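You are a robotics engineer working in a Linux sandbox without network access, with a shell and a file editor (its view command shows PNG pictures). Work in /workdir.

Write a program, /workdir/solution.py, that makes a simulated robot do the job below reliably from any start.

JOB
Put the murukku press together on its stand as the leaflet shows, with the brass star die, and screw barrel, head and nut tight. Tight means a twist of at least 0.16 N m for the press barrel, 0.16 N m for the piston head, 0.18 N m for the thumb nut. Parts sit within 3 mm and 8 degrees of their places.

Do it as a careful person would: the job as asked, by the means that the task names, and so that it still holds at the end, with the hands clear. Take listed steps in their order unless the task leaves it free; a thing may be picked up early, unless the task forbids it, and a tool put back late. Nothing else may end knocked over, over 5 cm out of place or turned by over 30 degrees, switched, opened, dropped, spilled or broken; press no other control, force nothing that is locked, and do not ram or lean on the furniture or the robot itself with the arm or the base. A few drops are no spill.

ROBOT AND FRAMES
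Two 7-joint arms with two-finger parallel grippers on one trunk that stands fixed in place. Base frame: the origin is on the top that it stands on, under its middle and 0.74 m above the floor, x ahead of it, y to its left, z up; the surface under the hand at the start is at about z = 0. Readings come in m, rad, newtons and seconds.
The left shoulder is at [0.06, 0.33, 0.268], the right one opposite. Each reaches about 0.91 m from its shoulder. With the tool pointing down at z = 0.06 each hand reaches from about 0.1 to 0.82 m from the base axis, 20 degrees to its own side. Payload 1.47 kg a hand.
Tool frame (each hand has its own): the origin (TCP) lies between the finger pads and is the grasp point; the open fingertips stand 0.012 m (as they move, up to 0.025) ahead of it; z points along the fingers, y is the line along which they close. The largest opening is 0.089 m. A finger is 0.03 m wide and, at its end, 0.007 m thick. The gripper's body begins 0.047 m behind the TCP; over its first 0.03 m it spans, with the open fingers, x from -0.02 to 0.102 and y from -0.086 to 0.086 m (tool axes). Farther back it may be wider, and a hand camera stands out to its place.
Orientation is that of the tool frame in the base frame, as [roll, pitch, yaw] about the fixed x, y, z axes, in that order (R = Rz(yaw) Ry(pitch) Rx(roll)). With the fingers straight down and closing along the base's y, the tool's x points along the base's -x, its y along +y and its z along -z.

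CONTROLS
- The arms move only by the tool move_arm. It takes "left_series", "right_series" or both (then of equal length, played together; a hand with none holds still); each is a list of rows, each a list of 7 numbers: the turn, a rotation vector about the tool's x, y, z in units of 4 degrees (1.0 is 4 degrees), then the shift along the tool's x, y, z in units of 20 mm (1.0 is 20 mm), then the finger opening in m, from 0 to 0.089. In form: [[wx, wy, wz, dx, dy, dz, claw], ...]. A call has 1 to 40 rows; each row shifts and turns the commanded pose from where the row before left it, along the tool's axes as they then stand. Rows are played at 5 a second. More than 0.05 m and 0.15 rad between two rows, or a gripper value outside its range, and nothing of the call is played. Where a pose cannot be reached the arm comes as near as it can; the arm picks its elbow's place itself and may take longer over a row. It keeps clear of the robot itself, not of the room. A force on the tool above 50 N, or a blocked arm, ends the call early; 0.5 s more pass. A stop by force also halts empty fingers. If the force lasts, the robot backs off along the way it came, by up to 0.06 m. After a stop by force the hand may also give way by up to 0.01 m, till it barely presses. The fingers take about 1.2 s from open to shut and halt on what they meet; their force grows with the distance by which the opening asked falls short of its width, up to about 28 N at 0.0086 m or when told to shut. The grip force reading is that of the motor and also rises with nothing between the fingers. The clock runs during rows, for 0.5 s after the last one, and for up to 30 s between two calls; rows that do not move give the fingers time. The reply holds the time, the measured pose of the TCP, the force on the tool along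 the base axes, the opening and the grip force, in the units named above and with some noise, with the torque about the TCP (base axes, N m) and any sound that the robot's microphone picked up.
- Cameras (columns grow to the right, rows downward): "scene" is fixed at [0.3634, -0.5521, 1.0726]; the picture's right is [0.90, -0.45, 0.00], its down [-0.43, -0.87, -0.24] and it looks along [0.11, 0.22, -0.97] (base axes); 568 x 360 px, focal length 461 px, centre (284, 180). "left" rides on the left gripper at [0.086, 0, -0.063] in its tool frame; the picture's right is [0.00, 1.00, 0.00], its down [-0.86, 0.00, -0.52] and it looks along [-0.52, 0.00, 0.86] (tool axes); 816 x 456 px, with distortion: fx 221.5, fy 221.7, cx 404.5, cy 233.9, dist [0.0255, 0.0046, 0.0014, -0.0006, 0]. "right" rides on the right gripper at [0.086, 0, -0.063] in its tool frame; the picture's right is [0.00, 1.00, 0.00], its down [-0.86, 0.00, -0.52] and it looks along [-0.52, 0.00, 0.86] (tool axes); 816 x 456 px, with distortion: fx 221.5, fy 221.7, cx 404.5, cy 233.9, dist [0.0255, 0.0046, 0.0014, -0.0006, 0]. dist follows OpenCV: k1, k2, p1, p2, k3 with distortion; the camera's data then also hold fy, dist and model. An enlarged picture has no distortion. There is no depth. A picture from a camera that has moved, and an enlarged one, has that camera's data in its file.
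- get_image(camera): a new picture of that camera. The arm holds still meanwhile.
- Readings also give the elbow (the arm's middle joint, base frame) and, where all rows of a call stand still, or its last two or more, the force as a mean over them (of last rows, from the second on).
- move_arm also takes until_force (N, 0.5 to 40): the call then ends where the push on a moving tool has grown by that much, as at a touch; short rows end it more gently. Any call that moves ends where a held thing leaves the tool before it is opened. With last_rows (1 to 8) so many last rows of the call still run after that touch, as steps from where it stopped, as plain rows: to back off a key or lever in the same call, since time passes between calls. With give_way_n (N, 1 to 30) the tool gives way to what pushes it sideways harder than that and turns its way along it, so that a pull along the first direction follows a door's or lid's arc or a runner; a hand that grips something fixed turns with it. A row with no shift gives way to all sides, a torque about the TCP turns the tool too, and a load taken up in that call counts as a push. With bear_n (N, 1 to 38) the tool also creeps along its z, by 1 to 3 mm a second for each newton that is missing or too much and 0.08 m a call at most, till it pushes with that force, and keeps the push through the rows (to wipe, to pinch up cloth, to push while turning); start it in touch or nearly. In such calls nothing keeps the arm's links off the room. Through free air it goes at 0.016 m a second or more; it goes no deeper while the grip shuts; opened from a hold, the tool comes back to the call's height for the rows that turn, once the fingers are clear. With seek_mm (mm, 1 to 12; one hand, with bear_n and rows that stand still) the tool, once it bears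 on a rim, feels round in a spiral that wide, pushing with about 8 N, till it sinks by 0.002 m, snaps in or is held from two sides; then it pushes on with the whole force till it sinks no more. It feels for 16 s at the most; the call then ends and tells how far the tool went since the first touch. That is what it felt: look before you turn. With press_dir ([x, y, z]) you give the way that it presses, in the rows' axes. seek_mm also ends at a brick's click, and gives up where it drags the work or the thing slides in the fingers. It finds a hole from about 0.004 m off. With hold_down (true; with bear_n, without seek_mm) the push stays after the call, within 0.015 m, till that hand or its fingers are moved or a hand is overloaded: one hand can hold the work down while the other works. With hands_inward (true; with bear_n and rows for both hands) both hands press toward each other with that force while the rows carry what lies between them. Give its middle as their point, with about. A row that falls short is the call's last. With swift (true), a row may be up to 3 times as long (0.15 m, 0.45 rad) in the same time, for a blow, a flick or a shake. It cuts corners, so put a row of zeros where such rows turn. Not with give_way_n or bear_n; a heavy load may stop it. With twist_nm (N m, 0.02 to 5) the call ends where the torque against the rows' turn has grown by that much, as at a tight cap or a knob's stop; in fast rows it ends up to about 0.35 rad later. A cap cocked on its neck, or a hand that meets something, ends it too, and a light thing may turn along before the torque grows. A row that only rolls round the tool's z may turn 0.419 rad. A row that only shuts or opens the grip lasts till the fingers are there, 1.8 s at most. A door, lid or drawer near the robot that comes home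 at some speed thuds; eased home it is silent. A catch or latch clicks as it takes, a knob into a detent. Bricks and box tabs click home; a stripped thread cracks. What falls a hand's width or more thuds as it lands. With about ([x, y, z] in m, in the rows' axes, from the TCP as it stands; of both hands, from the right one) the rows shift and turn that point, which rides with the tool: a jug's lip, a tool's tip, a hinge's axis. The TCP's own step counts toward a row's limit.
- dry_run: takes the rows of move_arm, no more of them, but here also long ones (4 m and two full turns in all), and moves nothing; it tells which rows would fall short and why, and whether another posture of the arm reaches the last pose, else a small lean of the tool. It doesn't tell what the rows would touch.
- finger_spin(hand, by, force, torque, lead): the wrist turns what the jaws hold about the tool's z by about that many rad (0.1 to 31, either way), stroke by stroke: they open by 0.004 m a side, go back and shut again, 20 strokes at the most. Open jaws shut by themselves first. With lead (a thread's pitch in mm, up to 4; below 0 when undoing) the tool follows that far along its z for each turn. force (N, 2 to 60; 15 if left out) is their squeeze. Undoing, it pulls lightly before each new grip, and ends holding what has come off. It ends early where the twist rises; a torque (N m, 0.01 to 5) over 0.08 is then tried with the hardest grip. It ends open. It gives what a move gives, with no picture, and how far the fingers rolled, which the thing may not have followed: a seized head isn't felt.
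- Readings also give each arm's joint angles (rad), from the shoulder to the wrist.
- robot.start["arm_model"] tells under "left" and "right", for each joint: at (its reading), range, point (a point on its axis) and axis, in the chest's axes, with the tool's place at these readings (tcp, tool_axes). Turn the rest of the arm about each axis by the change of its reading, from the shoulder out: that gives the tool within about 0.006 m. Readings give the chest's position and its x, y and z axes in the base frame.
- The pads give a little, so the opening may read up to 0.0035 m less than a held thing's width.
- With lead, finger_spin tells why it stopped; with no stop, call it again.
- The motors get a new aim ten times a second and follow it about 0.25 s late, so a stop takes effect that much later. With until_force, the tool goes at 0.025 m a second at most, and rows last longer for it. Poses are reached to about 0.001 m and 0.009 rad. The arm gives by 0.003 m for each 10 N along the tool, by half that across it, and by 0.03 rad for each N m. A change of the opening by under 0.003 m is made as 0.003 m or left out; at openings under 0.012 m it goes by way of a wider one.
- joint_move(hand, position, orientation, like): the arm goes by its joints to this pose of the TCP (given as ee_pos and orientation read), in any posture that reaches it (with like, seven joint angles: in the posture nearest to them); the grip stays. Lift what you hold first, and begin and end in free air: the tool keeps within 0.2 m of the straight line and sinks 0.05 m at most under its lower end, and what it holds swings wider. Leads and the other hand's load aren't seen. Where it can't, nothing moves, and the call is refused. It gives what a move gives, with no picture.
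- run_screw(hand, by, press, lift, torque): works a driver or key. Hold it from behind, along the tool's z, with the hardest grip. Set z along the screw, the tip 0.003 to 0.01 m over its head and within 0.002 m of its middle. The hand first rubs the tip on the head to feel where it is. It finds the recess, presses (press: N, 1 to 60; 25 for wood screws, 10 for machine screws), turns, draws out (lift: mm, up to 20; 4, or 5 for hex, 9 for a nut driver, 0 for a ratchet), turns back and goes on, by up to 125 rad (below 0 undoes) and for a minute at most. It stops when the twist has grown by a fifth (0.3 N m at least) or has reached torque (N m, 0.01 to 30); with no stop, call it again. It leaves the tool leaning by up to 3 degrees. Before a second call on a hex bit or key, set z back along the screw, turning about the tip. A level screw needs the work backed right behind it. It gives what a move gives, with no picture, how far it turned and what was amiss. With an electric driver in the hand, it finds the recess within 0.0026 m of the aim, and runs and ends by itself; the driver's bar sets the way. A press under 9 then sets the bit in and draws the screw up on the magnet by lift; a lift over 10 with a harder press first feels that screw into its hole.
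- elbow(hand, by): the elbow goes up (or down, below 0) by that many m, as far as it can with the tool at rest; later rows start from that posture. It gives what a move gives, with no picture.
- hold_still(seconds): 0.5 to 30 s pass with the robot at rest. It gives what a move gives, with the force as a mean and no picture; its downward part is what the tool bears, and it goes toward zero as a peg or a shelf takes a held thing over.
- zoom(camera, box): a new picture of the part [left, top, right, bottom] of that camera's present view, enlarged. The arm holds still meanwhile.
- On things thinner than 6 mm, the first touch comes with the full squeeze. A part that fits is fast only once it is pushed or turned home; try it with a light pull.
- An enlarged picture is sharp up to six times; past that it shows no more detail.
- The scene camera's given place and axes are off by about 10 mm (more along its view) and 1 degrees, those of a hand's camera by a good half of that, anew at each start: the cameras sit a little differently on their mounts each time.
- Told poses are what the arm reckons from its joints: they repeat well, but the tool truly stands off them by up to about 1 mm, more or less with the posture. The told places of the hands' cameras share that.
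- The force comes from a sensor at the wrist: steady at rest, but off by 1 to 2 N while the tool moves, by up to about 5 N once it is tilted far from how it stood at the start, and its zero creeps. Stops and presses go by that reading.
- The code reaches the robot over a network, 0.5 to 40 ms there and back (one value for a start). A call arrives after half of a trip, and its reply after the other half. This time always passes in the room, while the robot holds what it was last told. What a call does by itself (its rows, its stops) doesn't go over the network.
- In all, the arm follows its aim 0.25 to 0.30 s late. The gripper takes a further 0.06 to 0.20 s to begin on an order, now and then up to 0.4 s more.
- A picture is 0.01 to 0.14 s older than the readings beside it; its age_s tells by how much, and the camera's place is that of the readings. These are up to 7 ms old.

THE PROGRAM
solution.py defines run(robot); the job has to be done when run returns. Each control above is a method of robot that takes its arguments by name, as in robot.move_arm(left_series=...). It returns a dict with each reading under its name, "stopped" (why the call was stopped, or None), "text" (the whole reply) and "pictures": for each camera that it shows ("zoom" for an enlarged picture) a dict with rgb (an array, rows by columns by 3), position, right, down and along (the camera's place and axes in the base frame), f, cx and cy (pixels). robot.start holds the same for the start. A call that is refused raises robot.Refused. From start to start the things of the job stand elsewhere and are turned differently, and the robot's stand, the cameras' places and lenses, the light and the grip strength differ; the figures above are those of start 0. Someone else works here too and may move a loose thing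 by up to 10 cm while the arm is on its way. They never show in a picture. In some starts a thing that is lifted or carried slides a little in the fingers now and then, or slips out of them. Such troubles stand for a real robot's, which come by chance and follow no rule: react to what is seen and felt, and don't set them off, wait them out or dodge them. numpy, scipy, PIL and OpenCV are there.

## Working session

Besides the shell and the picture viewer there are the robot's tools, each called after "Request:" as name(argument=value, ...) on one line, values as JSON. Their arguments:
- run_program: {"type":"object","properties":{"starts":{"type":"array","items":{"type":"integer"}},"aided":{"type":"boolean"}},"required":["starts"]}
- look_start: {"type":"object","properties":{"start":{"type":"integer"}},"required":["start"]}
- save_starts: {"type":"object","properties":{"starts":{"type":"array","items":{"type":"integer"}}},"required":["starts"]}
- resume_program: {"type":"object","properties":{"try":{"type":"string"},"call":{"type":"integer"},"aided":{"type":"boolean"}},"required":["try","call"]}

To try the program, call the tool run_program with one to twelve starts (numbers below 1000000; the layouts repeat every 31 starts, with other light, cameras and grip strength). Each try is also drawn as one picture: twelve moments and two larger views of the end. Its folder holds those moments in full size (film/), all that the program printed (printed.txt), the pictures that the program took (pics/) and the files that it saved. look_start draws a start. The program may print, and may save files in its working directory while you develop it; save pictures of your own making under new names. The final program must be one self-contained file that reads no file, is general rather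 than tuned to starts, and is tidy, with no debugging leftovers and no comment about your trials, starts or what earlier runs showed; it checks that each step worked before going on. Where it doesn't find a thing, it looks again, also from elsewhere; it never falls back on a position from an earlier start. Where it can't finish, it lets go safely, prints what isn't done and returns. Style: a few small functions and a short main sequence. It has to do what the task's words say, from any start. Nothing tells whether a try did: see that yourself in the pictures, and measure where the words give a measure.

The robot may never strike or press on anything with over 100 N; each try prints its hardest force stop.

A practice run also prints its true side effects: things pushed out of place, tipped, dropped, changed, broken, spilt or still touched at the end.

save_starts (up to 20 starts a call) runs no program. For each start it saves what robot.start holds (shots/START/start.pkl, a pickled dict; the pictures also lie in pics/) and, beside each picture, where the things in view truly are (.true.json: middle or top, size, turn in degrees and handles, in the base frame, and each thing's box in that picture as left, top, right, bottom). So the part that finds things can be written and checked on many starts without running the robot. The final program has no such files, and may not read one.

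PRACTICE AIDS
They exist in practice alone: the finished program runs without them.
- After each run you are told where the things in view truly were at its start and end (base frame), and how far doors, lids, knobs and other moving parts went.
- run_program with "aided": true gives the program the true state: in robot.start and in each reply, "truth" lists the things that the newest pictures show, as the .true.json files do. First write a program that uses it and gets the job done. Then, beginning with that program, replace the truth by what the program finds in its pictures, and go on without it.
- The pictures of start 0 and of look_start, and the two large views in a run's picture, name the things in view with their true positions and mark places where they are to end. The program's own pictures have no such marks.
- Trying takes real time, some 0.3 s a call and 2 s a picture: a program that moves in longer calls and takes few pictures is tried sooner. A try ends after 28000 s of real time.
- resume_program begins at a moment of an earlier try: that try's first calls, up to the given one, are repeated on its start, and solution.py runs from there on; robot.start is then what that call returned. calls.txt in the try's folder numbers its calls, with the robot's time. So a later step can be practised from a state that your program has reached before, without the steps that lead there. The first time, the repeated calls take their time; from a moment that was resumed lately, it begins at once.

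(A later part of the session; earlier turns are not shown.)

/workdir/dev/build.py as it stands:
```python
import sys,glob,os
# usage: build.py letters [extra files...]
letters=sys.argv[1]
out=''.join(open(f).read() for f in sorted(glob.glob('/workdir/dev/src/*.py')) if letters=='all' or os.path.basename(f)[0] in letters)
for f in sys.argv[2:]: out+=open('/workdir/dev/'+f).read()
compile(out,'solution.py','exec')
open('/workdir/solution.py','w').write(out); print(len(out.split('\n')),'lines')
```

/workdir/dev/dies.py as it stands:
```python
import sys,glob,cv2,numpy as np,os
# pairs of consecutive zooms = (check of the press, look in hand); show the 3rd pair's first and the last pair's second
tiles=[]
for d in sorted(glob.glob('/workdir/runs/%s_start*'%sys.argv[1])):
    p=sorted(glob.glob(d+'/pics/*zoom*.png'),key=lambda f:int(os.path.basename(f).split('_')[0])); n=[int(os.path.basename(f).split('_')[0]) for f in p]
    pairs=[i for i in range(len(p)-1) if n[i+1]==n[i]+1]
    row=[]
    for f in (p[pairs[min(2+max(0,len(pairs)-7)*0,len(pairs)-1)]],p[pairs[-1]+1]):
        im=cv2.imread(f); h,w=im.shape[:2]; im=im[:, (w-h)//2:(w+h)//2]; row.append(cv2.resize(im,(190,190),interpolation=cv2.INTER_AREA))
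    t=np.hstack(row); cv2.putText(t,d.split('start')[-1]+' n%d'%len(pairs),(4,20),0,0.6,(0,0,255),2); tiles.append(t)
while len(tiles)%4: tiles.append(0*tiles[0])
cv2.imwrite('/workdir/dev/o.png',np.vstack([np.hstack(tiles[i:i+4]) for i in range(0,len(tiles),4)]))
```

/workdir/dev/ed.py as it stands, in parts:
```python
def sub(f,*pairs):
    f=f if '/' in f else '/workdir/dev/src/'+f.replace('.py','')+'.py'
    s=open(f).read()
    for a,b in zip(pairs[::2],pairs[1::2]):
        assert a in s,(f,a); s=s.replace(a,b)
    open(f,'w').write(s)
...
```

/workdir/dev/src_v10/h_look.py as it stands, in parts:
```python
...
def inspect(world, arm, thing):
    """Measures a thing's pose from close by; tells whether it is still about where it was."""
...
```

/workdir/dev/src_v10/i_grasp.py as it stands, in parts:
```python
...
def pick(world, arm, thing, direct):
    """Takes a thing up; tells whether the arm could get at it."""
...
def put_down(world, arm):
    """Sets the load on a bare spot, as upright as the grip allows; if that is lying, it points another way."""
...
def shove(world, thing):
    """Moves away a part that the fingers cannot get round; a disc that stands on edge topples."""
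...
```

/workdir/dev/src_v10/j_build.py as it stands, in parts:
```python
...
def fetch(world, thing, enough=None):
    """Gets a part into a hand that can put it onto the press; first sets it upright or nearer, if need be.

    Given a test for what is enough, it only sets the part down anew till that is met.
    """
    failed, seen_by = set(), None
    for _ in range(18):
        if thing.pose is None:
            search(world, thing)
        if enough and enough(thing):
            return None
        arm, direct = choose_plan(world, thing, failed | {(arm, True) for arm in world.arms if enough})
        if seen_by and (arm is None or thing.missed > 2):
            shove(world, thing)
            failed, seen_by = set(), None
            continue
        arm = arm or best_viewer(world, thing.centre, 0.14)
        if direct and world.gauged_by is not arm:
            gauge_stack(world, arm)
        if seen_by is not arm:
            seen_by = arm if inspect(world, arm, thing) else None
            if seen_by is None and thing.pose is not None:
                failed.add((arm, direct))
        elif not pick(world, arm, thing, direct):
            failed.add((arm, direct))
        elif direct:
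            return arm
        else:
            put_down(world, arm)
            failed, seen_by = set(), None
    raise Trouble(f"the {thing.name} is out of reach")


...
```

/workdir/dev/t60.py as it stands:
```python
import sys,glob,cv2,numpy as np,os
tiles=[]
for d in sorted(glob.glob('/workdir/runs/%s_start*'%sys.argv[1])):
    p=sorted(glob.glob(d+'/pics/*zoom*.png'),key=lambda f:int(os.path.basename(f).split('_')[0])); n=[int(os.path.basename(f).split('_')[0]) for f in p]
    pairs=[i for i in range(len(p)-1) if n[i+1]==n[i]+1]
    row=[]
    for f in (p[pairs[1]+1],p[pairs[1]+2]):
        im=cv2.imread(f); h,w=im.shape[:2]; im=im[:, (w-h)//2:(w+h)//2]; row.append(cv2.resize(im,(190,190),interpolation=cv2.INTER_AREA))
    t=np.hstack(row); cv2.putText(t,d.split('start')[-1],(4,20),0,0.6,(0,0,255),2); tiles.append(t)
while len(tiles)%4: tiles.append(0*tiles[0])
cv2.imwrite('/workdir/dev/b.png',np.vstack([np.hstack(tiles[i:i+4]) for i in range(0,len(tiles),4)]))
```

```bash
cd /workdir; python - <<'E'
import sys; sys.path.insert(0,'dev')
from ed import *
sub('j_build','''    Given a test for what is enough, it only sets the part down anew till that is met.
    """
    failed, seen_by = set(), None
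''','''    An arm's first close look may change the plan. Given a test for what is enough, the part is only set down anew
    till that is met.
    """
    failed, seen_by = set(), []
''','''            shove(world, thing)
            failed, seen_by = set(), None
''','''            shove(world, thing)
            failed, seen_by = set(), []
''','''        if seen_by is not arm:
            seen_by = arm if inspect(world, arm, thing) else None
            if seen_by is None and thing.pose is not None:
                failed.add((arm, direct))
        elif not pick(world, arm, thing, direct):
''','''        if seen_by[-1:] != [arm]:
            seen_by = seen_by + [arm] if inspect(world, arm, thing) else []
            if not seen_by and thing.pose is not None:
                failed.add((arm, direct))
            if seen_by.count(arm) < 2:
                continue
        if not pick(world, arm, thing, direct):
''','''            put_down(world, arm)
            failed, seen_by = set(), None
''','''            put_down(world, arm)
            failed, seen_by = set(), []
''')
E
sed -n 66,103p dev/src/j_build.py; cd dev; python t60.py 065; cp b.png b65.png; python t60.py 061; python - <<'E'
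import cv2, numpy as np
cv2.imwrite('b.png', np.vstack([cv2.imread('b.png'), cv2.imread('b65.png')]))
E
```

```text
def fetch(world, thing, enough=None):
    """Gets a part into a hand that can put it onto the press; first sets it upright or nearer, if need be.

    An arm's first close look may change the plan. Given a test for what is enough, the part is only set down anew
    till that is met.
    """
    failed, seen_by = set(), []
    for _ in range(18):
        if thing.pose is None:
            search(world, thing)
        if enough and enough(thing):
            return None
        arm, direct = choose_plan(world, thing, failed | {(arm, True) for arm in world.arms if enough})
        if seen_by and (arm is None or thing.missed > 2):
            shove(world, thing)
            failed, seen_by = set(), []
            continue
        arm = arm or best_viewer(world, thing.centre, 0.14)
        if direct and world.gauged_by is not arm:
            gauge_stack(world, arm)
        if seen_by[-1:] != [arm]:
            seen_by = seen_by + [arm] if inspect(world, arm, thing) else []
            if not seen_by and thing.pose is not None:
                failed.add((arm, direct))
            if seen_by.count(arm) < 2:
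                continue
        if not pick(world, arm, thing, direct):
            failed.add((arm, direct))
        elif direct:
            return arm
        else:
            put_down(world, arm)
            failed, seen_by = set(), []
    raise Trouble(f"the {thing.name} is out of reach")


def stand_up(world, thing):
```

View /workdir/dev/b.png

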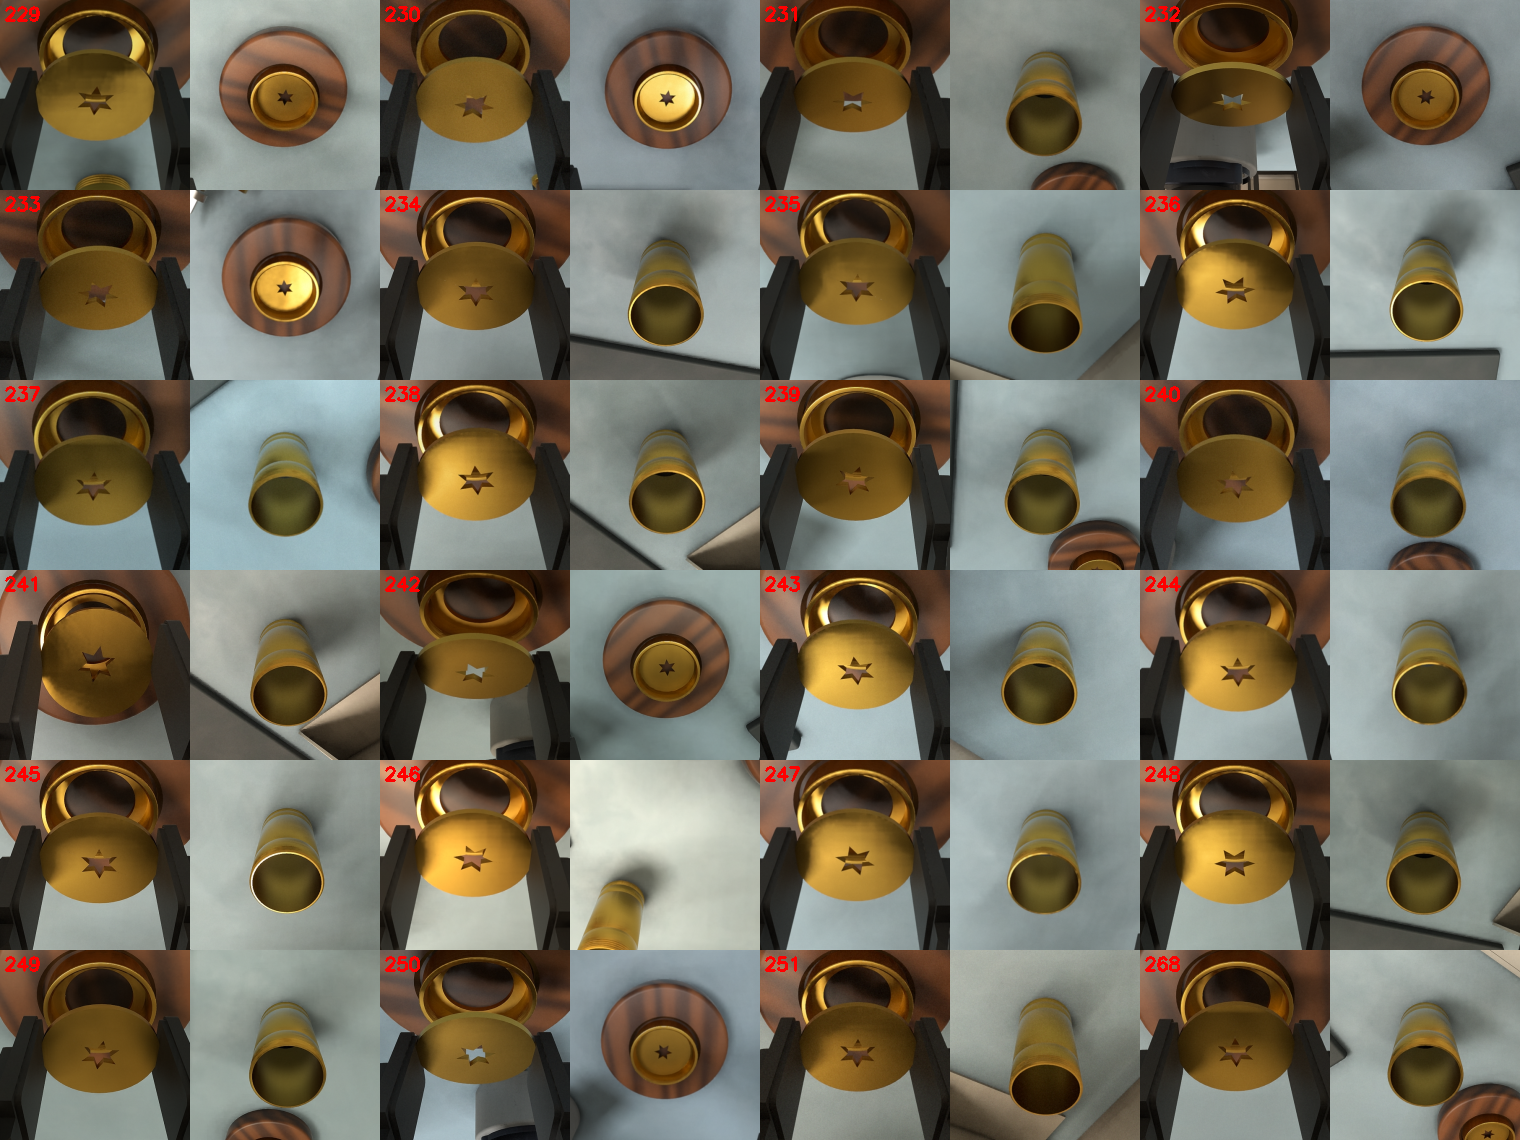

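```bash
cd /workdir/dev; python dies.py 065; cp o.png o65.png; python dies.py 061; python - <<'E'
import cv2, numpy as np
cv2.imwrite('o.png', np.vstack([cv2.imread('o.png'), cv2.imread('o65.png')]))
E
```

```text
(no output)
```

View /workdir/dev/o.png

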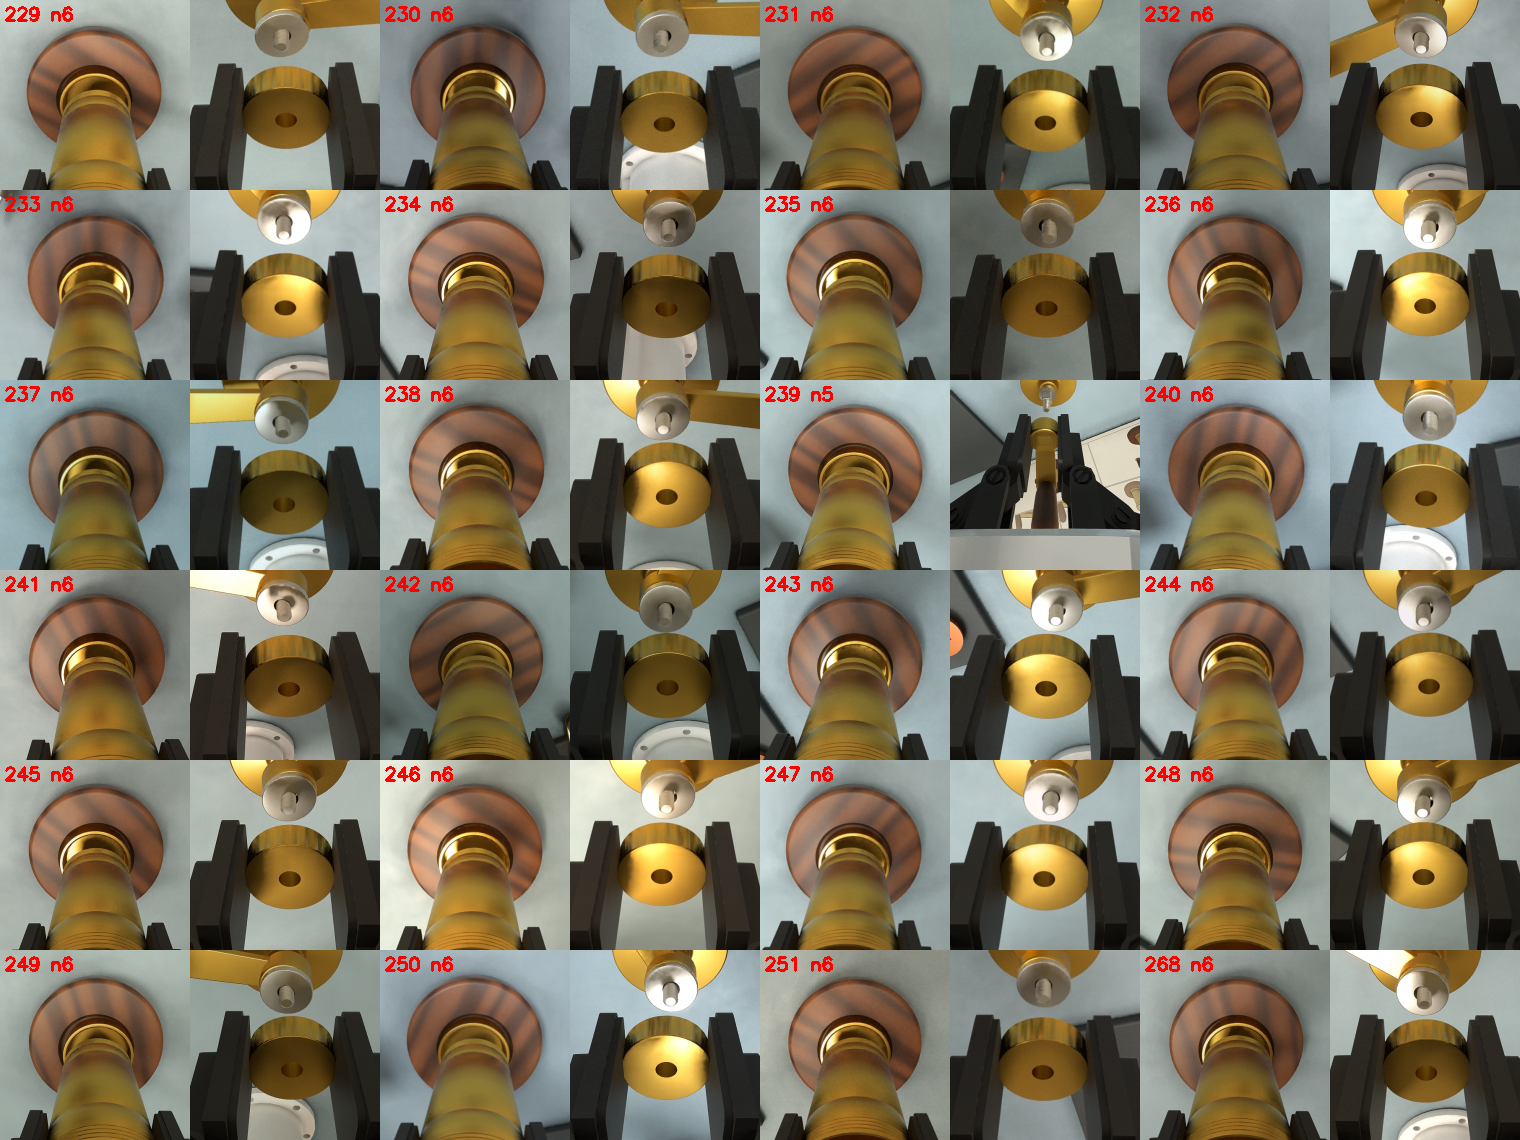

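```bash
cd /workdir; cat dev/src/a_geom.py dev/src/c_view.py dev/src/d_fit.py
```

```text
"""Puts the murukku press together: ring, star die, barrel, piston head, crank, washer, thumb nut."""
import contextlib
import functools
import heapq
import itertools
import math

import cv2
import numpy as np
from scipy import linalg, ndimage
from scipy.spatial import ConvexHull, cKDTree
from scipy.spatial.transform import Rotation

MM = 0.001
X, Y, Z = np.eye(3)
DOWN = np.diag([-1.0, 1.0, -1.0])


class Trouble(Exception):
    """A step did not work out."""


class NoRoom(Trouble):
    """A hand cannot get to where it is needed."""


# ---------------------------------------------------------------- geometry

def unit(v):
    return np.asarray(v, float) / np.linalg.norm(v)


def turn(vector):
    return cv2.Rodrigues(np.asarray(vector, float))[0]


def turn_vector(matrix):
    return Rotation.from_matrix(matrix).as_rotvec()


def swing(a, b):
    """The shortest turn that takes the direction a to b."""
    axis = np.cross(a, b)
    if np.linalg.norm(axis) < 1e-9:
        return np.eye(3) if np.dot(a, b) > 0 else turn(math.pi * unit(np.cross(a, [0.6, 0.48, 0.64])))
    return turn(unit(axis) * math.atan2(np.linalg.norm(axis), np.dot(a, b)))


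def level(angle):
    return np.array([math.cos(angle), math.sin(angle), 0.0])


def bearing(v):
    return math.atan2(v[1], v[0])


def wrap(angle, period=2 * math.pi):
    return (angle + period / 2) % period - period / 2


def pose(place=(0, 0, 0), axes=np.eye(3)):
    result = np.eye(4)
    result[:3, :3], result[:3, 3] = axes, place
    return result


def inverse(frame):
    return pose(-frame[:3, :3].T @ frame[:3, 3], frame[:3, :3].T)


def apply(frame, points):
    return np.asarray(points) @ frame[:3, :3].T + frame[:3, 3]


def shifted(frame, shift):
    return pose(frame[:3, 3] + shift, frame[:3, :3])


def from_above(place, yaw):
    """A tool pose with the fingers straight down; at yaw 0 they close along y."""
    return pose(place, turn(yaw * Z) @ DOWN)


def tilt_of(frame):
    return math.degrees(math.acos(np.clip(frame[2, 2], -1, 1)))


def gap(a, b):
    return float(np.linalg.norm(a[:3, 3] - b[:3, 3]))


def box(x, y, z):
    return np.array(list(itertools.product(x, y, z)), float)


def lathe(*profile, x=0.0):
    """The corners of a convex body of revolution; the profile is (radius, height) in mm."""
    angles = np.linspace(0, 2 * math.pi, 48, endpoint=False)
    return MM * np.vstack([np.c_[x + r * np.cos(angles), r * np.sin(angles), np.full(48, z)] for r, z in profile])


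def in_polygon(points, polygon):
    """How far points lie inside a convex polygon whose corners run counter-clockwise."""
    edges = np.roll(polygon, -1, 0) - polygon
    inward = np.c_[-edges[:, 1], edges[:, 0]] / (np.linalg.norm(edges, axis=1)[:, None] + 1e-12)
    return (points @ inward.T - (polygon * inward).sum(1)).min(1)


def hull_order(points):
    return cv2.convexHull(points.astype(np.float32), returnPoints=False)[:, 0]


def ramp(value, low, high):
    return np.clip((value - low) / (high - low), 0, 1)


def skin(corners, spacing):
    """Points scattered over the surface of a convex body."""
    faces = corners[ConvexHull(corners).simplices]
    areas = np.linalg.norm(np.cross(faces[:, 1] - faces[:, 0], faces[:, 2] - faces[:, 0]), axis=1) / 2
    chance, count = np.random.default_rng(0), int(areas.sum() / spacing ** 2)
    chosen = faces[chance.choice(len(faces), count, p=areas / areas.sum())]
    return np.vstack([corners, (chance.dirichlet(np.ones(3), count)[..., None] * chosen).sum(1)])


def box_distance(points, boxes):
    """The least distance from any of the points to any of the boxes; below 0 inside."""
    places = np.ascontiguousarray(points.T, np.float32)[:, None]
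    low, high = np.float32(boxes.transpose(1, 2, 0))[..., None]
    beyond = np.maximum(low - places, places - high)
    depth = beyond.max(0).min(initial=1.0)
    return float(depth if depth < 0 else (np.maximum(beyond, 0) ** 2).sum(0).min(initial=1.0) ** 0.5)


# ---------------------------------------------------------------- pictures

def logs(rgb):
    return np.log(cv2.GaussianBlur(rgb.astype(np.float32), (0, 0), 0.8) + 6)


def standing_out(image, size):
    """How far the spots that are smaller than this size rise above the ground round them."""
    scale = min(1, 21 / size)
    small = cv2.resize(np.float32(image), None, fx=scale, fy=scale, interpolation=cv2.INTER_AREA)
    ground = cv2.morphologyEx(small, cv2.MORPH_OPEN, cv2.getStructuringElement(cv2.MORPH_ELLIPSE, (21, 21)))
    return np.maximum(image - cv2.resize(cv2.dilate(ground, None), image.shape[::-1]), 0)


class Eye:
    """What is learnt about a camera: its mounting error, and the tint that the bluish table has in it."""

    def __init__(self, picture):
        self.error, self.calibrated = np.eye(4), False
        pixels = logs(picture["rgb"]).reshape(-1, 3)
        lit = pixels[pixels[:, 1] > np.percentile(pixels[:, 1], 70) - 0.5]
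        warmth = lit[:, 0] - lit[:, 2]
        self.tint = np.median((lit - lit[:, 1:2])[warmth < np.percentile(warmth, 30)], 0)


class View:
    """An undistorted picture with its camera, sorted by colours."""

    def __init__(self, picture, eye, hiding=()):
        axes = Rotation.from_matrix(np.c_[picture["right"], picture["down"], picture["along"]]).as_matrix()
        self.told, self.eye = pose(picture["position"], axes), eye
        self.f, self.middle = picture["f"], np.array([picture["cx"], picture["cy"]]) - 0.5
        rgb = np.ascontiguousarray(picture["rgb"])
        self.seen = np.ones(rgb.shape[:2], np.uint8)
        if "dist" in picture:
            lens = np.array([[self.f, 0, self.middle[0]], [0, picture["fy"], self.middle[1]], [0, 0, 1]])
            plain = np.array([[self.f, 0, self.middle[0]], [0, self.f, self.middle[1]], [0, 0, 1]])
            rgb, white = (cv2.undistort(image, lens, np.array(picture["dist"]), None, plain)
                          for image in (rgb, 255 * self.seen))
            self.seen = (white == 255).astype(np.uint8)
        self.rgb, self.maps = rgb, {}
        self.seen[[0, -1]] = self.seen[:, [0, -1]] = 0
        for corners in hiding:
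            self.paint(self.seen, corners, 0)

    @property
    def camera(self):
        return self.told @ self.eye.error

    def project(self, points):
        local = apply(inverse(self.camera), points)
        depth = np.maximum(local[..., 2], 0.004)
        return self.middle + self.f * local[..., :2] / depth[..., None], depth

    def paint(self, image, corners, value):
        pixels = np.clip(self.project(corners)[0], -2e4, 2e4)
        cv2.fillConvexPoly(image, np.int32(np.round(pixels[hull_order(pixels)])), value)

    def likeness(self, name):
        """For each pixel how much it looks like that stuff, from 0 to 1; steel is grey on a plain ground."""
        plain = logs(self.rgb)
        r, g, b = np.moveaxis(plain - self.eye.tint, -1, 0)
        light = g - np.percentile(g, 70)
        if name == "brass":
            glare = ramp(np.exp(plain[..., :2].min(-1)), 238, 254)
            return np.maximum(ramp(g - b, 0.2, 0.5) * ramp(2 * g - r - b, 0.02, 0.22), glare)
        if name == "wood":
            return ramp(r - g, 0.18, 0.43) * ramp(r + b - 2 * g, -0.25, -0.05)
        if name == "table":
            return ramp(b - r, -0.2, -0.08) * ramp(light, -0.9, -0.5)
        if name == "paper":
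            return ramp(r - b, 0.08, 0.2) * ramp(b - r, -0.6, -0.45) * ramp(light, -0.7, -0.3)
        if name == "board":
            return ramp(-light, 0.3, 0.7) * ramp(b - r, -0.5, -0.3)
        size = {"steel": 0.04, "dull steel": 0.09}[name] * self.f / self.camera[2, 3]
        return ramp(standing_out(g, size) + 3 * standing_out(r - b, size), 0.18, 0.68) * ramp(b - r, -0.65, -0.45)

    def colour(self, name):
        """The likeness, with NaN where the view is blocked and along the picture's border."""
        if name not in self.maps:
            self.maps[name] = np.where(self.seen, self.likeness(name), np.nan).astype(np.float32)
        return self.maps[name]

    def sample(self, name, pixels):
        return ndimage.map_coordinates(self.colour(name), np.moveaxis(pixels[..., ::-1], -1, 0), order=1, cval=np.nan)

    def covers(self, point):
        pixel, depth = self.project(point)
        return depth > 0.03 and (0 < pixel).all() and (pixel < self.seen.shape[::-1]).all()

    def shows(self, name, points):
        """The likeness at the nearest pixel to each point."""
        axes, place = self.camera[:3, :3], self.camera[:3, 3]
        local = points.astype(np.float32) @ np.float32(axes) - np.float32(place @ axes)
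        scale = self.f / np.maximum(local[..., 2], 1e-4)
        image = self.colour(name)
        u, v = (np.clip(local[..., axis] * scale + np.float32(self.middle[axis] + 0.5), 0, size - 1).astype(np.intp)
                for axis, size in enumerate(image.shape[::-1]))
        return image[v, u]


# ---------------------------------------------------------------- fitting outlines to pictures

def trace(view, corners, spacing):
    """Points along the outline of a convex piece: in space, in the picture, their outward normals, the polygon."""
    pixels, depth = view.project(corners)
    order = hull_order(pixels)
    polygon, ahead = pixels[order], np.roll(order, -1)
    edges = pixels[ahead] - polygon
    lengths = np.linalg.norm(edges, axis=1) + 1e-9
    ends = np.cumsum(lengths)
    count = int(np.clip(ends[-1] * depth.mean() / view.f / spacing, 12, 150))
    along = (np.arange(count) + 0.5) * ends[-1] / count
    edge = np.searchsorted(ends, along)
    share = (1 - (ends[edge] - along) / lengths[edge])[:, None]
    points = corners[order[edge]] * (1 - share) + corners[ahead[edge]] * share
    normals = np.c_[edges[edge, 1], -edges[edge, 0]] / lengths[edge, None]
    return points, view.project(points)[0], normals, polygon


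def outline(view, thing, frame, others=()):
    """The visible outline of a thing, piece by piece: colour, points, pixels, normals."""
    traced = [(colour, *trace(view, apply(frame, corners), 1.5 * MM)) for colour, corners in thing.pieces]
    margin = 1.0 * MM * view.f / view.project(frame[:3, 3])[1]
    covers = [polygon for *_, polygon in traced if not thing.thin] + list(others)
    result = []
    for colour, points, pixels, normals, own in traced:
        if colour in thing.colours:
            free = np.ones(len(points), bool)
            for polygon in covers:
                if polygon is not own:
                    free &= in_polygon(pixels, polygon) < -margin
            result.append((colour, points[free], pixels[free], normals[free]))
    rims = [trace(view, apply(frame, corners), 1.5 * MM) for corners in thing.hole]
    for points, pixels, normals, own in rims:
        free = np.ones(len(points), bool)
        for *_, polygon in rims:
            free &= (polygon is own) | (in_polygon(pixels, polygon) > 0)
        for polygon in others:
            free &= in_polygon(pixels, polygon) < -margin
        result.append((thing.pieces[0][0], points[free], pixels[free], -normals[free]))
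    return [piece for piece in result if len(piece[1])]


def find_edges(view, colour, pixels, normals, reach):
    """Where along each normal the colour ends, in pixels, and how clearly; NaN where that is hidden."""
    step = max(0.6, reach / 8)
    offsets = step * np.arange(-11, 12)
    profile = view.sample(colour, pixels[:, None] + offsets[:, None] * normals[:, None])
    hidden = np.isnan(profile[:, 8:15]).any(1)
    drop = np.nan_to_num(profile[:, :-1] - profile[:, 1:])
    where = (offsets[1:] + offsets[:-1]) / 2
    strength = ndimage.convolve1d(drop, np.ones(5), mode="constant")
    best = np.argmax(strength * np.exp(-0.5 * (where / (8 * step)) ** 2), 1)
    near = np.maximum(drop, 0) * (np.abs(np.arange(len(where)) - best[:, None]) <= 3)
    found = (near * where).sum(1) / (near.sum(1) + 1e-6)
    return found, np.where(hidden, np.nan, np.clip(strength[np.arange(len(best)), best], 0, 1))


def edge_terms(view, thing, frame, others, reach):
    """Misses of the outline in m, their clearness, and their slopes for the thing's and the camera's motion."""
    camera, terms = view.camera, []
    for colour, points, pixels, normals in outline(view, thing, frame, others):
        local = apply(inverse(camera), points)
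        scale = np.maximum(local[:, 2], 0.004) / view.f
        miss, clear = find_edges(view, colour, pixels, normals, reach / scale.mean())
        slope = np.c_[normals, -(normals * (pixels - view.middle) / view.f).sum(1)]
        world = slope @ camera[:3, :3].T
        terms.append(np.c_[miss * scale, clear, scale, world, np.cross(points - frame[:3, 3], world),
                           -slope, -np.cross(local, slope)])
    terms = np.vstack(terms) if terms else np.zeros((0, 15))
    return terms[~np.isnan(terms[:, 1])]


def silhouettes(view, things):
    polygons = []
    for thing in things:
        for _, corners in thing.pieces:
            pixels = view.project(apply(thing.pose, corners))[0]
            polygons.append(pixels[hull_order(pixels)])
    return polygons


def nudge(frame, step):
    return pose(frame[:3, 3] + step[:3], turn(step[3:]) @ frame[:3, :3])


LOOSE = np.array([0.02, 0.02, 0.02, 0.5, 0.5, 0.5])
RESTING = np.array([0.02, 0.02, 1e-6, 1e-5, 1e-5, 0.5])
GRIPPED = np.array([0.005, 0.002, 0.005, 0.01, 0.15, 0.01])
COARSE_TO_FINE = MM * np.array([10, 8, 5, 3, 2, 1.5, 1.5])
DRIFT = 2 * MM


def solve_step(terms, slopes, reach, prior, moved):
    """A robust least-squares step that shrinks the misses, held back by the prior's spreads."""
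    miss, clear, pixel = terms[:, 0], terms[:, 1], terms[:, 2]
    spread, step = np.maximum(reach / 3, pixel), np.zeros(len(prior))
    for _ in range(3):
        weight = clear ** 2 / (spread ** 2 + (miss - slopes @ step) ** 2) / 10
        step = np.linalg.solve(slopes.T * weight @ slopes + np.diag(prior ** -2.0),
                               slopes.T @ (weight * miss) - moved / prior ** 2)
    return step, float(np.mean((clear > 0.35) & (np.abs(miss - slopes @ step) < 1.0 * MM + pixel)))


def change(start, frame):
    return np.r_[frame[:3, 3] - start[:3, 3], turn_vector(frame[:3, :3] @ start[:3, :3].T)]


def fit(thing, start, views, freedom=LOOSE, reaches=COARSE_TO_FINE, others=(), axes=np.eye(3)):
    """The pose near start at which the thing's outline matches the pictures, and the share of it that does.

    The freedom tells how far it may shift along the axes and turn about them. Each picture may be a little off.
    The share is NaN if too little of the outline is in sight.
    """
    frame, match, basis, drifts = start, 0.0, np.kron(np.eye(2), axes), np.zeros((len(views), 3))
    covers, prior = [silhouettes(view, others) for view in views], np.r_[freedom, np.full(drifts.size, DRIFT / 2)]
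    for reach in reaches:
        shares = [edge_terms(view, thing, shifted(frame, drift), cover, reach)
                  for view, drift, cover in zip(views, drifts, covers)]
        if sum(map(len, shares)) < 24:
            return frame, math.nan
        terms, own = np.vstack(shares), linalg.block_diag(*(share[:, 3:6] for share in shares))
        moved = np.r_[change(start, frame) @ basis, drifts.ravel()]
        step, match = solve_step(terms, np.c_[terms[:, 3:9] @ basis, own], reach, prior, moved)
        frame, drifts = nudge(frame, basis @ step[:6]), drifts + step[6:].reshape(-1, 3)
    return frame, match * (1 - 0.6 * ramp(np.linalg.norm(drifts, axis=1).mean(), 0.7 * DRIFT, 2 * DRIFT))


def fit_mounting(eye, stand, views, others):
    """Learns a camera's mounting error, and the stand's place, from pictures of the stand from many sides."""
    start, match = stand.pose, 0.0
    prior = np.r_[RESTING, [0.008] * 3, [0.015] * 3]
    for reach in np.r_[0.02, 0.02, COARSE_TO_FINE]:
        terms = np.vstack([edge_terms(view, stand, stand.pose, silhouettes(view, others), reach) for view in views])
        moved = np.r_[change(start, stand.pose), change(np.eye(4), eye.error)]
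        step, match = solve_step(terms, terms[:, 3:], reach, prior, moved)
        stand.pose = nudge(stand.pose, step[:6])
        eye.error = eye.error @ pose(step[6:9], turn(step[9:]))
    return match
```

```bash
cd /workdir; cat dev/src/g_find.py; sed -n 1,60p dev/src/h_look.py
```

```text
# ---------------------------------------------------------------- finding things in pictures

def spread(places, turns):
    """Every one of the turns at every one of the places."""
    frames = np.tile(np.eye(4), (len(places), len(turns), 1, 1))
    frames[..., :3, :3], frames[..., :3, 3] = turns, np.asarray(places)[:, None]
    return frames.reshape(-1, 4, 4)


def headings(step, end=360):
    return [turn(math.radians(angle) * Z) for angle in range(0, end, step)]


def grid(middle, half, step):
    line = np.arange(-half, half, step)
    return np.dstack([*np.meshgrid(line + middle[0], line + middle[1]), np.zeros((len(line),) * 2)]).reshape(-1, 3)


def agreement(views, marks, frames):
    """For each pose, how well the pictures show the marks, each a colour, a weight and some points."""
    if len(frames) > 4000:
        return np.concatenate([agreement(views, marks, half) for half in np.array_split(frames, 2)])
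    total = np.zeros(len(frames))
    for colour, weight, points in marks:
        placed = points @ frames[:, :3, :3].transpose(0, 2, 1) + frames[:, None, :3, 3]
        shown = np.reshape([view.shows(colour, placed) for view in views], (len(views), *placed.shape[:2]))
        counts = np.isfinite(shown).sum(0)
        total += weight * (np.nansum(shown, 0) / np.maximum(counts, 1) * np.minimum(1, counts / 2)).mean(1)
    return total


def best_place(views, marks, frames, step, angle):
    """The level pose, searched from those given, at which the pictures show the marks best, and how well."""
    scores = agreement(views, marks, frames)
    for scale in 0.6 ** np.arange(1, 7):
        turns = [turn(math.radians(sign * scale * angle) * Z) for sign in (-1, 0, 1)]
        nudges = spread(scale * step * box((-1, 0, 1), (-1, 0, 1), [0]), turns)
        frames = (frames[np.argsort(-scores)[:12], None] @ nudges).reshape(-1, 4, 4)
        scores = agreement(views, marks, frames)
    return frames[scores.argmax()], scores.max()


def circle(radius, x=0.0, y=0.0, count=8):
    return np.array([(x, y, 0) + radius * level(2 * math.pi * index / count) for index in range(count)])


def leaflet_marks():
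    """The leaflet's brown drawings, the paper round them and along its rim, and the table before it."""
    face = pose(-0.0965 * Y, turn(math.radians(62) * X))
    drawings = [(-148, 212, 22, 44), (-102, 25, 17, 30), (94, 41, 26, 41)]
    brown = np.vstack([circle(inner, x, y) for x, y, inner, _ in drawings])
    paper = np.vstack([circle(outer, x, y, 2) for x, y, _, outer in drawings]
                      + [box(range(-200, 201, 50), [7], [0]), box((-204, 204), (40, 90, 140), [0])])
    table = np.vstack([box(range(-200, 201, 50), [-106], [0]), box((-222, 222), [-90], [0])])
    return [("wood", 0.4, apply(face, MM * brown)), ("paper", 0.3, apply(face, MM * paper)), ("table", 0.3, MM * table)]


def find_leaflet(views):
    frames = spread(grid((0, 0), 1.0, 0.025), headings(8))
    distance = np.linalg.norm(frames[:, :3, 3], axis=1)
    facing = (frames[:, :3, 1] * frames[:, :3, 3]).sum(1) > 0.4 * distance
    ahead = (frames[:, 0, 3] > 0) & (distance > 0.3) & (distance < 1.0)
    return best_place(views, leaflet_marks(), frames[facing & ahead], 0.025, 8)


def stand_marks():
    on_top, around = circle(0.048, count=24) + 0.022 * Z, circle(0.074, count=24) + 0.011 * Z
    return [("wood", 1.0, on_top), ("wood", -1.0, around)]


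def rim(half, beyond, height):
    """Points that run round a rectangle, this far outside it."""
    (x, y), along = half + beyond, np.linspace(-0.9, 0.9, 7)
    return np.vstack([box(x * along, (-y, y), [height]), box((-x, x), y * along, [height])])


def find_board(board, views, middle, others):
    """The pose of a board near a place, and how well the pictures show it there."""
    inside, outside = rim(board.corners.max(0)[:2], -0.008, board.height), rim(board.corners.max(0)[:2], 0.012, 0)
    marks = [("board", 0.5, inside), ("table", -0.5, inside), ("table", 0.5, outside), ("board", -0.5, outside)]
    frame, score = best_place(views, marks, spread(grid(middle, 0.2, 0.016), headings(6, 180)), 0.016, 6)
    return fit(board, frame, views, RESTING, others=others)[0], score


def resting(thing, angle):
    """The pose of a thing that lies at this angle with its middle above the origin."""
    axes = turn(math.radians(angle) * X)
    return pose(-((thing.corners - thing.middle) @ axes[2]).min() * Z, axes) @ pose(-thing.middle)


def crest_marks(disc, frame):
    """The shining upper rim of a disc that stands on edge, and points round it; its faces mirror the table."""
    middle, normal = apply(frame, disc.middle), frame[:3, 2]
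    along = disc.radius * unit(np.cross(normal, Z))
    angles = np.linspace(-0.8, 0.8, 9)
    crest = middle + np.outer(np.sin(angles), along) + np.outer(np.cos(angles), disc.radius * Z)
    beside, beyond = 0.007 * normal, np.outer((-1.6, 1.6), along)
    around = np.vstack([crest[::2] + beside, crest[::2] - beside, crest[4] + beyond])
    return [(disc.colours[0], 1.0, crest), (disc.colours[0], -1.0, around)]


def marks_of(thing, frame):
    """Points that show the colours of a thing in this pose, seen from above, and points round it that do not."""
    if thing.on_edge(frame):
        return crest_marks(thing, frame)
    pieces = [(colour, apply(frame, corners)) for colour, corners in thing.pieces if colour in thing.colours]
    points = np.random.default_rng(0).uniform(-1, 1, (4000, 2)) * (thing.radius + 0.012)
    depths = np.array([in_polygon(points, corners[hull_order(corners[:, :2]), :2]) for _, corners in pieces])
    if thing.hole and abs(frame[2, 2]) > 0.9:
        depths = np.minimum(depths, np.linalg.norm(points, axis=1) - thing.hole[0][:, 0].max())
    nearest, depth = depths.argmax(0), depths.max(0)
    points = np.c_[points, np.array([corners[:, 2].mean() for _, corners in pieces])[nearest]]
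    colours = np.array([colour for colour, _ in pieces])[nearest]
    inside, outside = np.flatnonzero(depth > 2 * MM)[:30], np.flatnonzero(np.abs(depth + 0.008) < 0.003)[:30]
    return [(thing.colours[0], -1.0, points[outside])] + [
        (colour, np.mean(colours[inside] == colour), points[inside][colours[inside] == colour])
        for colour in set(colours[inside])]


def best_heading(thing, views, place):
    """The pose of a thing that stands upright at a place, turned the way that the pictures show."""
    return best_place(views, marks_of(thing, np.eye(4)), spread([place], headings(10)), 0, 10)[0]


def proposals(thing, views, places, others):
    """Poses, at some of the places, at which the pictures show something like the thing."""
    patch = [(thing.colours[0], 1.0, np.zeros((1, 3)))]
    layers = [spread(places + z * Z, [np.eye(3)]) for z in (0.003, 0.022, 0.033)]
    coloured = np.max([agreement(views, patch, layer) for layer in layers], 0) > 0.45
    taken = [apply(other.pose, other.skin)[:, :2] for other in others]
    free = cKDTree(np.vstack(taken + [[(9, 9)]])).query(places[:, :2])[0] > 4 * MM
    near = cKDTree(np.vstack([places[coloured & free], 9 * Z])).query(places)[0] < 0.7 * thing.radius
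    places, found = np.vstack([places[near & free] + z * Z for z in LEVELS]), []
    for angle in thing.rests if len(places) else ():
        frame = resting(thing, angle)
        is_round = angle % 180 == 0 and thing.name != "crank"
        frames = spread(places, headings(360 if is_round else 20))
        scores = agreement(views, marks_of(thing, frame), frames)
        for _ in range(3):
            best = frames[scores.argmax()]
            found.append((scores.max(), best @ frame))
            alike = (np.linalg.norm(frames[:, :2, 3] - best[:2, 3], axis=1) < thing.radius / 2)
            scores[alike & (frames[:, :3, 0] @ best[:3, 0] > 0)] = -1
    least = max([0.25] + [0.6 * score for score, _ in found])
    return [frame for score, frame in found if score >= least]


def settle(thing, start, views, others):
    """The pose near start that matches the pictures, put level where the thing stands flat, and its match."""
    place = apply(start, thing.middle)
    views = sorted((view for view in views if view.covers(place)), key=lambda view: gap(view.camera, start))[:4]
    if thing.on_edge(start) and "steel" in thing.colours:
        frame, score = best_place(views, crest_marks(thing, shifted(start, -place)), pose(place)[None], 3 * MM, 15)
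        return frame @ shifted(start, -place), min(score + 0.1, 0.7)
    others = [other for other in others if np.linalg.norm(other.centre - place) < other.radius + thing.radius + 0.06]
    frame, match = fit(thing, start, views, others=others)
    upright = swing(frame[:3, 2], np.sign(frame[2, 2]) * Z) @ frame[:3, :3]
    flat = pose(apply(frame, thing.middle), upright) @ pose(-thing.middle)
    low = apply(flat, thing.corners)[:, 2].min()
    drop = min((height - low for height in LEVELS), key=abs)
    if abs(frame[2, 2]) > (0.95 if thing.tall else 0.85) and (abs(drop) < 6 * MM or len(views) == 1):
        flat, flat_match = fit(thing, shifted(flat, drop * Z), views, RESTING, COARSE_TO_FINE[2:], others)
        if flat_match > match - 0.12 or abs(frame[2, 2]) > 0.995:
            return flat, flat_match + 0.1
    return frame, match


def plain_band(along, roughness):
    """The distance between the thread and the groove at the barrel's end from which the places along it count."""
    capped = np.minimum(roughness, np.percentile(roughness[(along > MM) & (along < 8 * MM)], 70))
    falling = np.convolve(capped, np.repeat((-1, 1), 11), "same")
    thread = along[np.argmax(np.where(np.abs(along - 8.5 * MM) < 3 * MM, falling, -9))]
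    groove = np.where(np.abs(along - thread - 12.5 * MM) < 2.5 * MM, ndimage.gaussian_filter1d(roughness, 2.5), -9)
    return along[np.argmax(groove)] - thread


def ends_mistaken(barrel, views):
    """Whether a lying barrel points the other way: its plain band is 11 mm wide at the foot, and 13 at the top."""
    along, lead = np.arange(-25, 501) * 0.2 * MM, 0.0
    for view in views:
        facing = bearing(apply(inverse(barrel.pose), view.camera[:3, 3]))
        strip = [0.025 * level(facing + angle) + along[:, None] * Z for angle in np.linspace(-0.9, 0.9, 40)]
        pixels = view.project(apply(barrel.pose, strip))[0].astype(np.float32)
        light = logs(cv2.remap(view.rgb, pixels, None, cv2.INTER_LINEAR))[..., 1]
        roughness = np.abs(np.gradient(light, axis=1)).mean(0)
        lead += plain_band(along, roughness) - plain_band(along, roughness[::-1])
    return lead > 0


def top_mistaken(nut, views):
    """Whether a level nut is the other way up: on its back, its dark hole stands above the knurled wheel."""
    lead, hole = 0.0, np.vstack([circle(radius * MM, count=16) for radius in (1.5, 2, 2.5)])
    for view in views:
        frame = fit(nut, nut.pose, [view], RESTING, COARSE_TO_FINE[3:])[0]
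        face, light = apply(frame, 9.25 * MM * Z) + 4.75 * MM * Z, logs(view.rgb)[..., 1]
        for sign, rise in ((1, 0.0), (-1, 4.5 * MM)):
            pixels = view.project(face + rise * Z + hole)[0]
            lead += sign * ndimage.map_coordinates(light, pixels.T[::-1], order=1).mean()
    return lead * nut.pose[2, 2] > 0


def mistaken(thing, views):
    """Whether a thing that has the same outline both ways has been taken the wrong way round."""
    if thing.name == "barrel":
        return abs(thing.pose[2, 2]) < 0.5 and ends_mistaken(thing, views)
    return thing.name == "nut" and abs(thing.pose[2, 2]) > 0.99 and top_mistaken(thing, views)


# ---------------------------------------------------------------- looking round

YAWS = np.radians(np.arange(0, 360, 15))
GOOD_MATCH = 0.5


def viewpoints(world, arm, place, height):
    """Poses from which an arm's camera sees a place, with their wrist angles, lines of sight and costs."""
    backs = np.repeat((0.0, 0.05, 0.1, 0.15, 0.22), len(YAWS))
    frames = np.array([from_above(place * (1, 1, 0) + height * Z - back * level(yaw), yaw)
                       for back, yaw in zip(backs, itertools.cycle(YAWS))])
    points, hand = world.obstacles(), gripper_boxes(OPEN)
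    fine = [reached and world.clearance([frame], hand, points) > 0.02
            for frame, reached in zip(frames, world.reaches(arm, frames))]
    sights = (frames[fine] @ arm.mount)[:, :3, 3] - place
    wrists = arm.chain.solve(frames)[0][fine, 6]
    return frames[fine], wrists, sights / np.linalg.norm(sights, axis=1)[:, None], 4 * backs[fine]


def best_viewer(world, place, height):
    """The arm that sees a place best from two sides, preferring one that is at work and near the bench's middle."""
    def cost(arm):
        _, _, sights, costs = viewpoints(world, arm, place, height)
        pairs = costs + costs[:, None] - 2 * np.minimum(np.linalg.norm(sights - sights[:, None], axis=2), 0.8)
        aside = np.linalg.norm((apply(world.leaflet.pose, -0.28 * Y) - arm.chain.shoulder)[:2]) > 0.62
        return pairs.min(initial=9.0) + 0.9 * aside + 0.15 * arm.waiting
    return min(world.arms, key=cost)


def look_round(world, arm, place, radius, heights):
    """Enlarged views of a place, one from each height, from sides as different as they can be."""
    views, earlier = [], []
    arm.claw = OPEN
    for height in heights:
        frames, wrists, sights, costs = viewpoints(world, arm, place, height)
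        turning = np.abs(wrists - arm.joints[6])
        if earlier:
            costs = costs + 0.03 * turning - 2 * np.minimum(cKDTree(earlier).query(sights)[0], 0.8)
        elif len(costs):
            costs = costs + 0.1 * turning - 2 * np.minimum(np.linalg.norm(sights - sights[:, None], axis=2)
                                                          - costs / 2, 0.8).max(1)
        for index in np.argsort(costs)[:30:3]:
            with contextlib.suppress(NoRoom):
                if try_travel(world, arm, frames[index]):
                    views.append(arm.zoom(place, radius))
                    earlier.append(sights[index])
                    break
    return views


def neighbours(world, thing):
    """The things that may hide part of a thing, or pass for it."""
    return world.located(but=[thing] if "wood" in thing.colours else [thing, world.stack[0]])


def stands_free(world, disc, frame):
    """Whether a disc on edge has open ground under it; the edges of other things shine much like its rim."""
    points, middle = world.obstacles(but=[disc]), apply(frame, disc.middle)
```

```bash
cd /workdir; python dev/build.py all; awk 'length > 120' solution.py; cp solution.py dev/final_066.py; rm -rf dev/src_v11; cp -r dev/src dev/src_v11; cd dev; (timeout 400 python t14.py 2 2>&1 | tail -3 | cut -c1-400)
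```

```text
2154 lines
2 baL*(25) riL(0) stL(15) baR(0) s5.2 s3.4 heR*(37) heL(0) s5.2 s5.2 crL(0) waR(10) nuL(0) s5.2 s2.4 help(65d) t=703 calls 566 pics 72 dry 3/101 cpu 47
```

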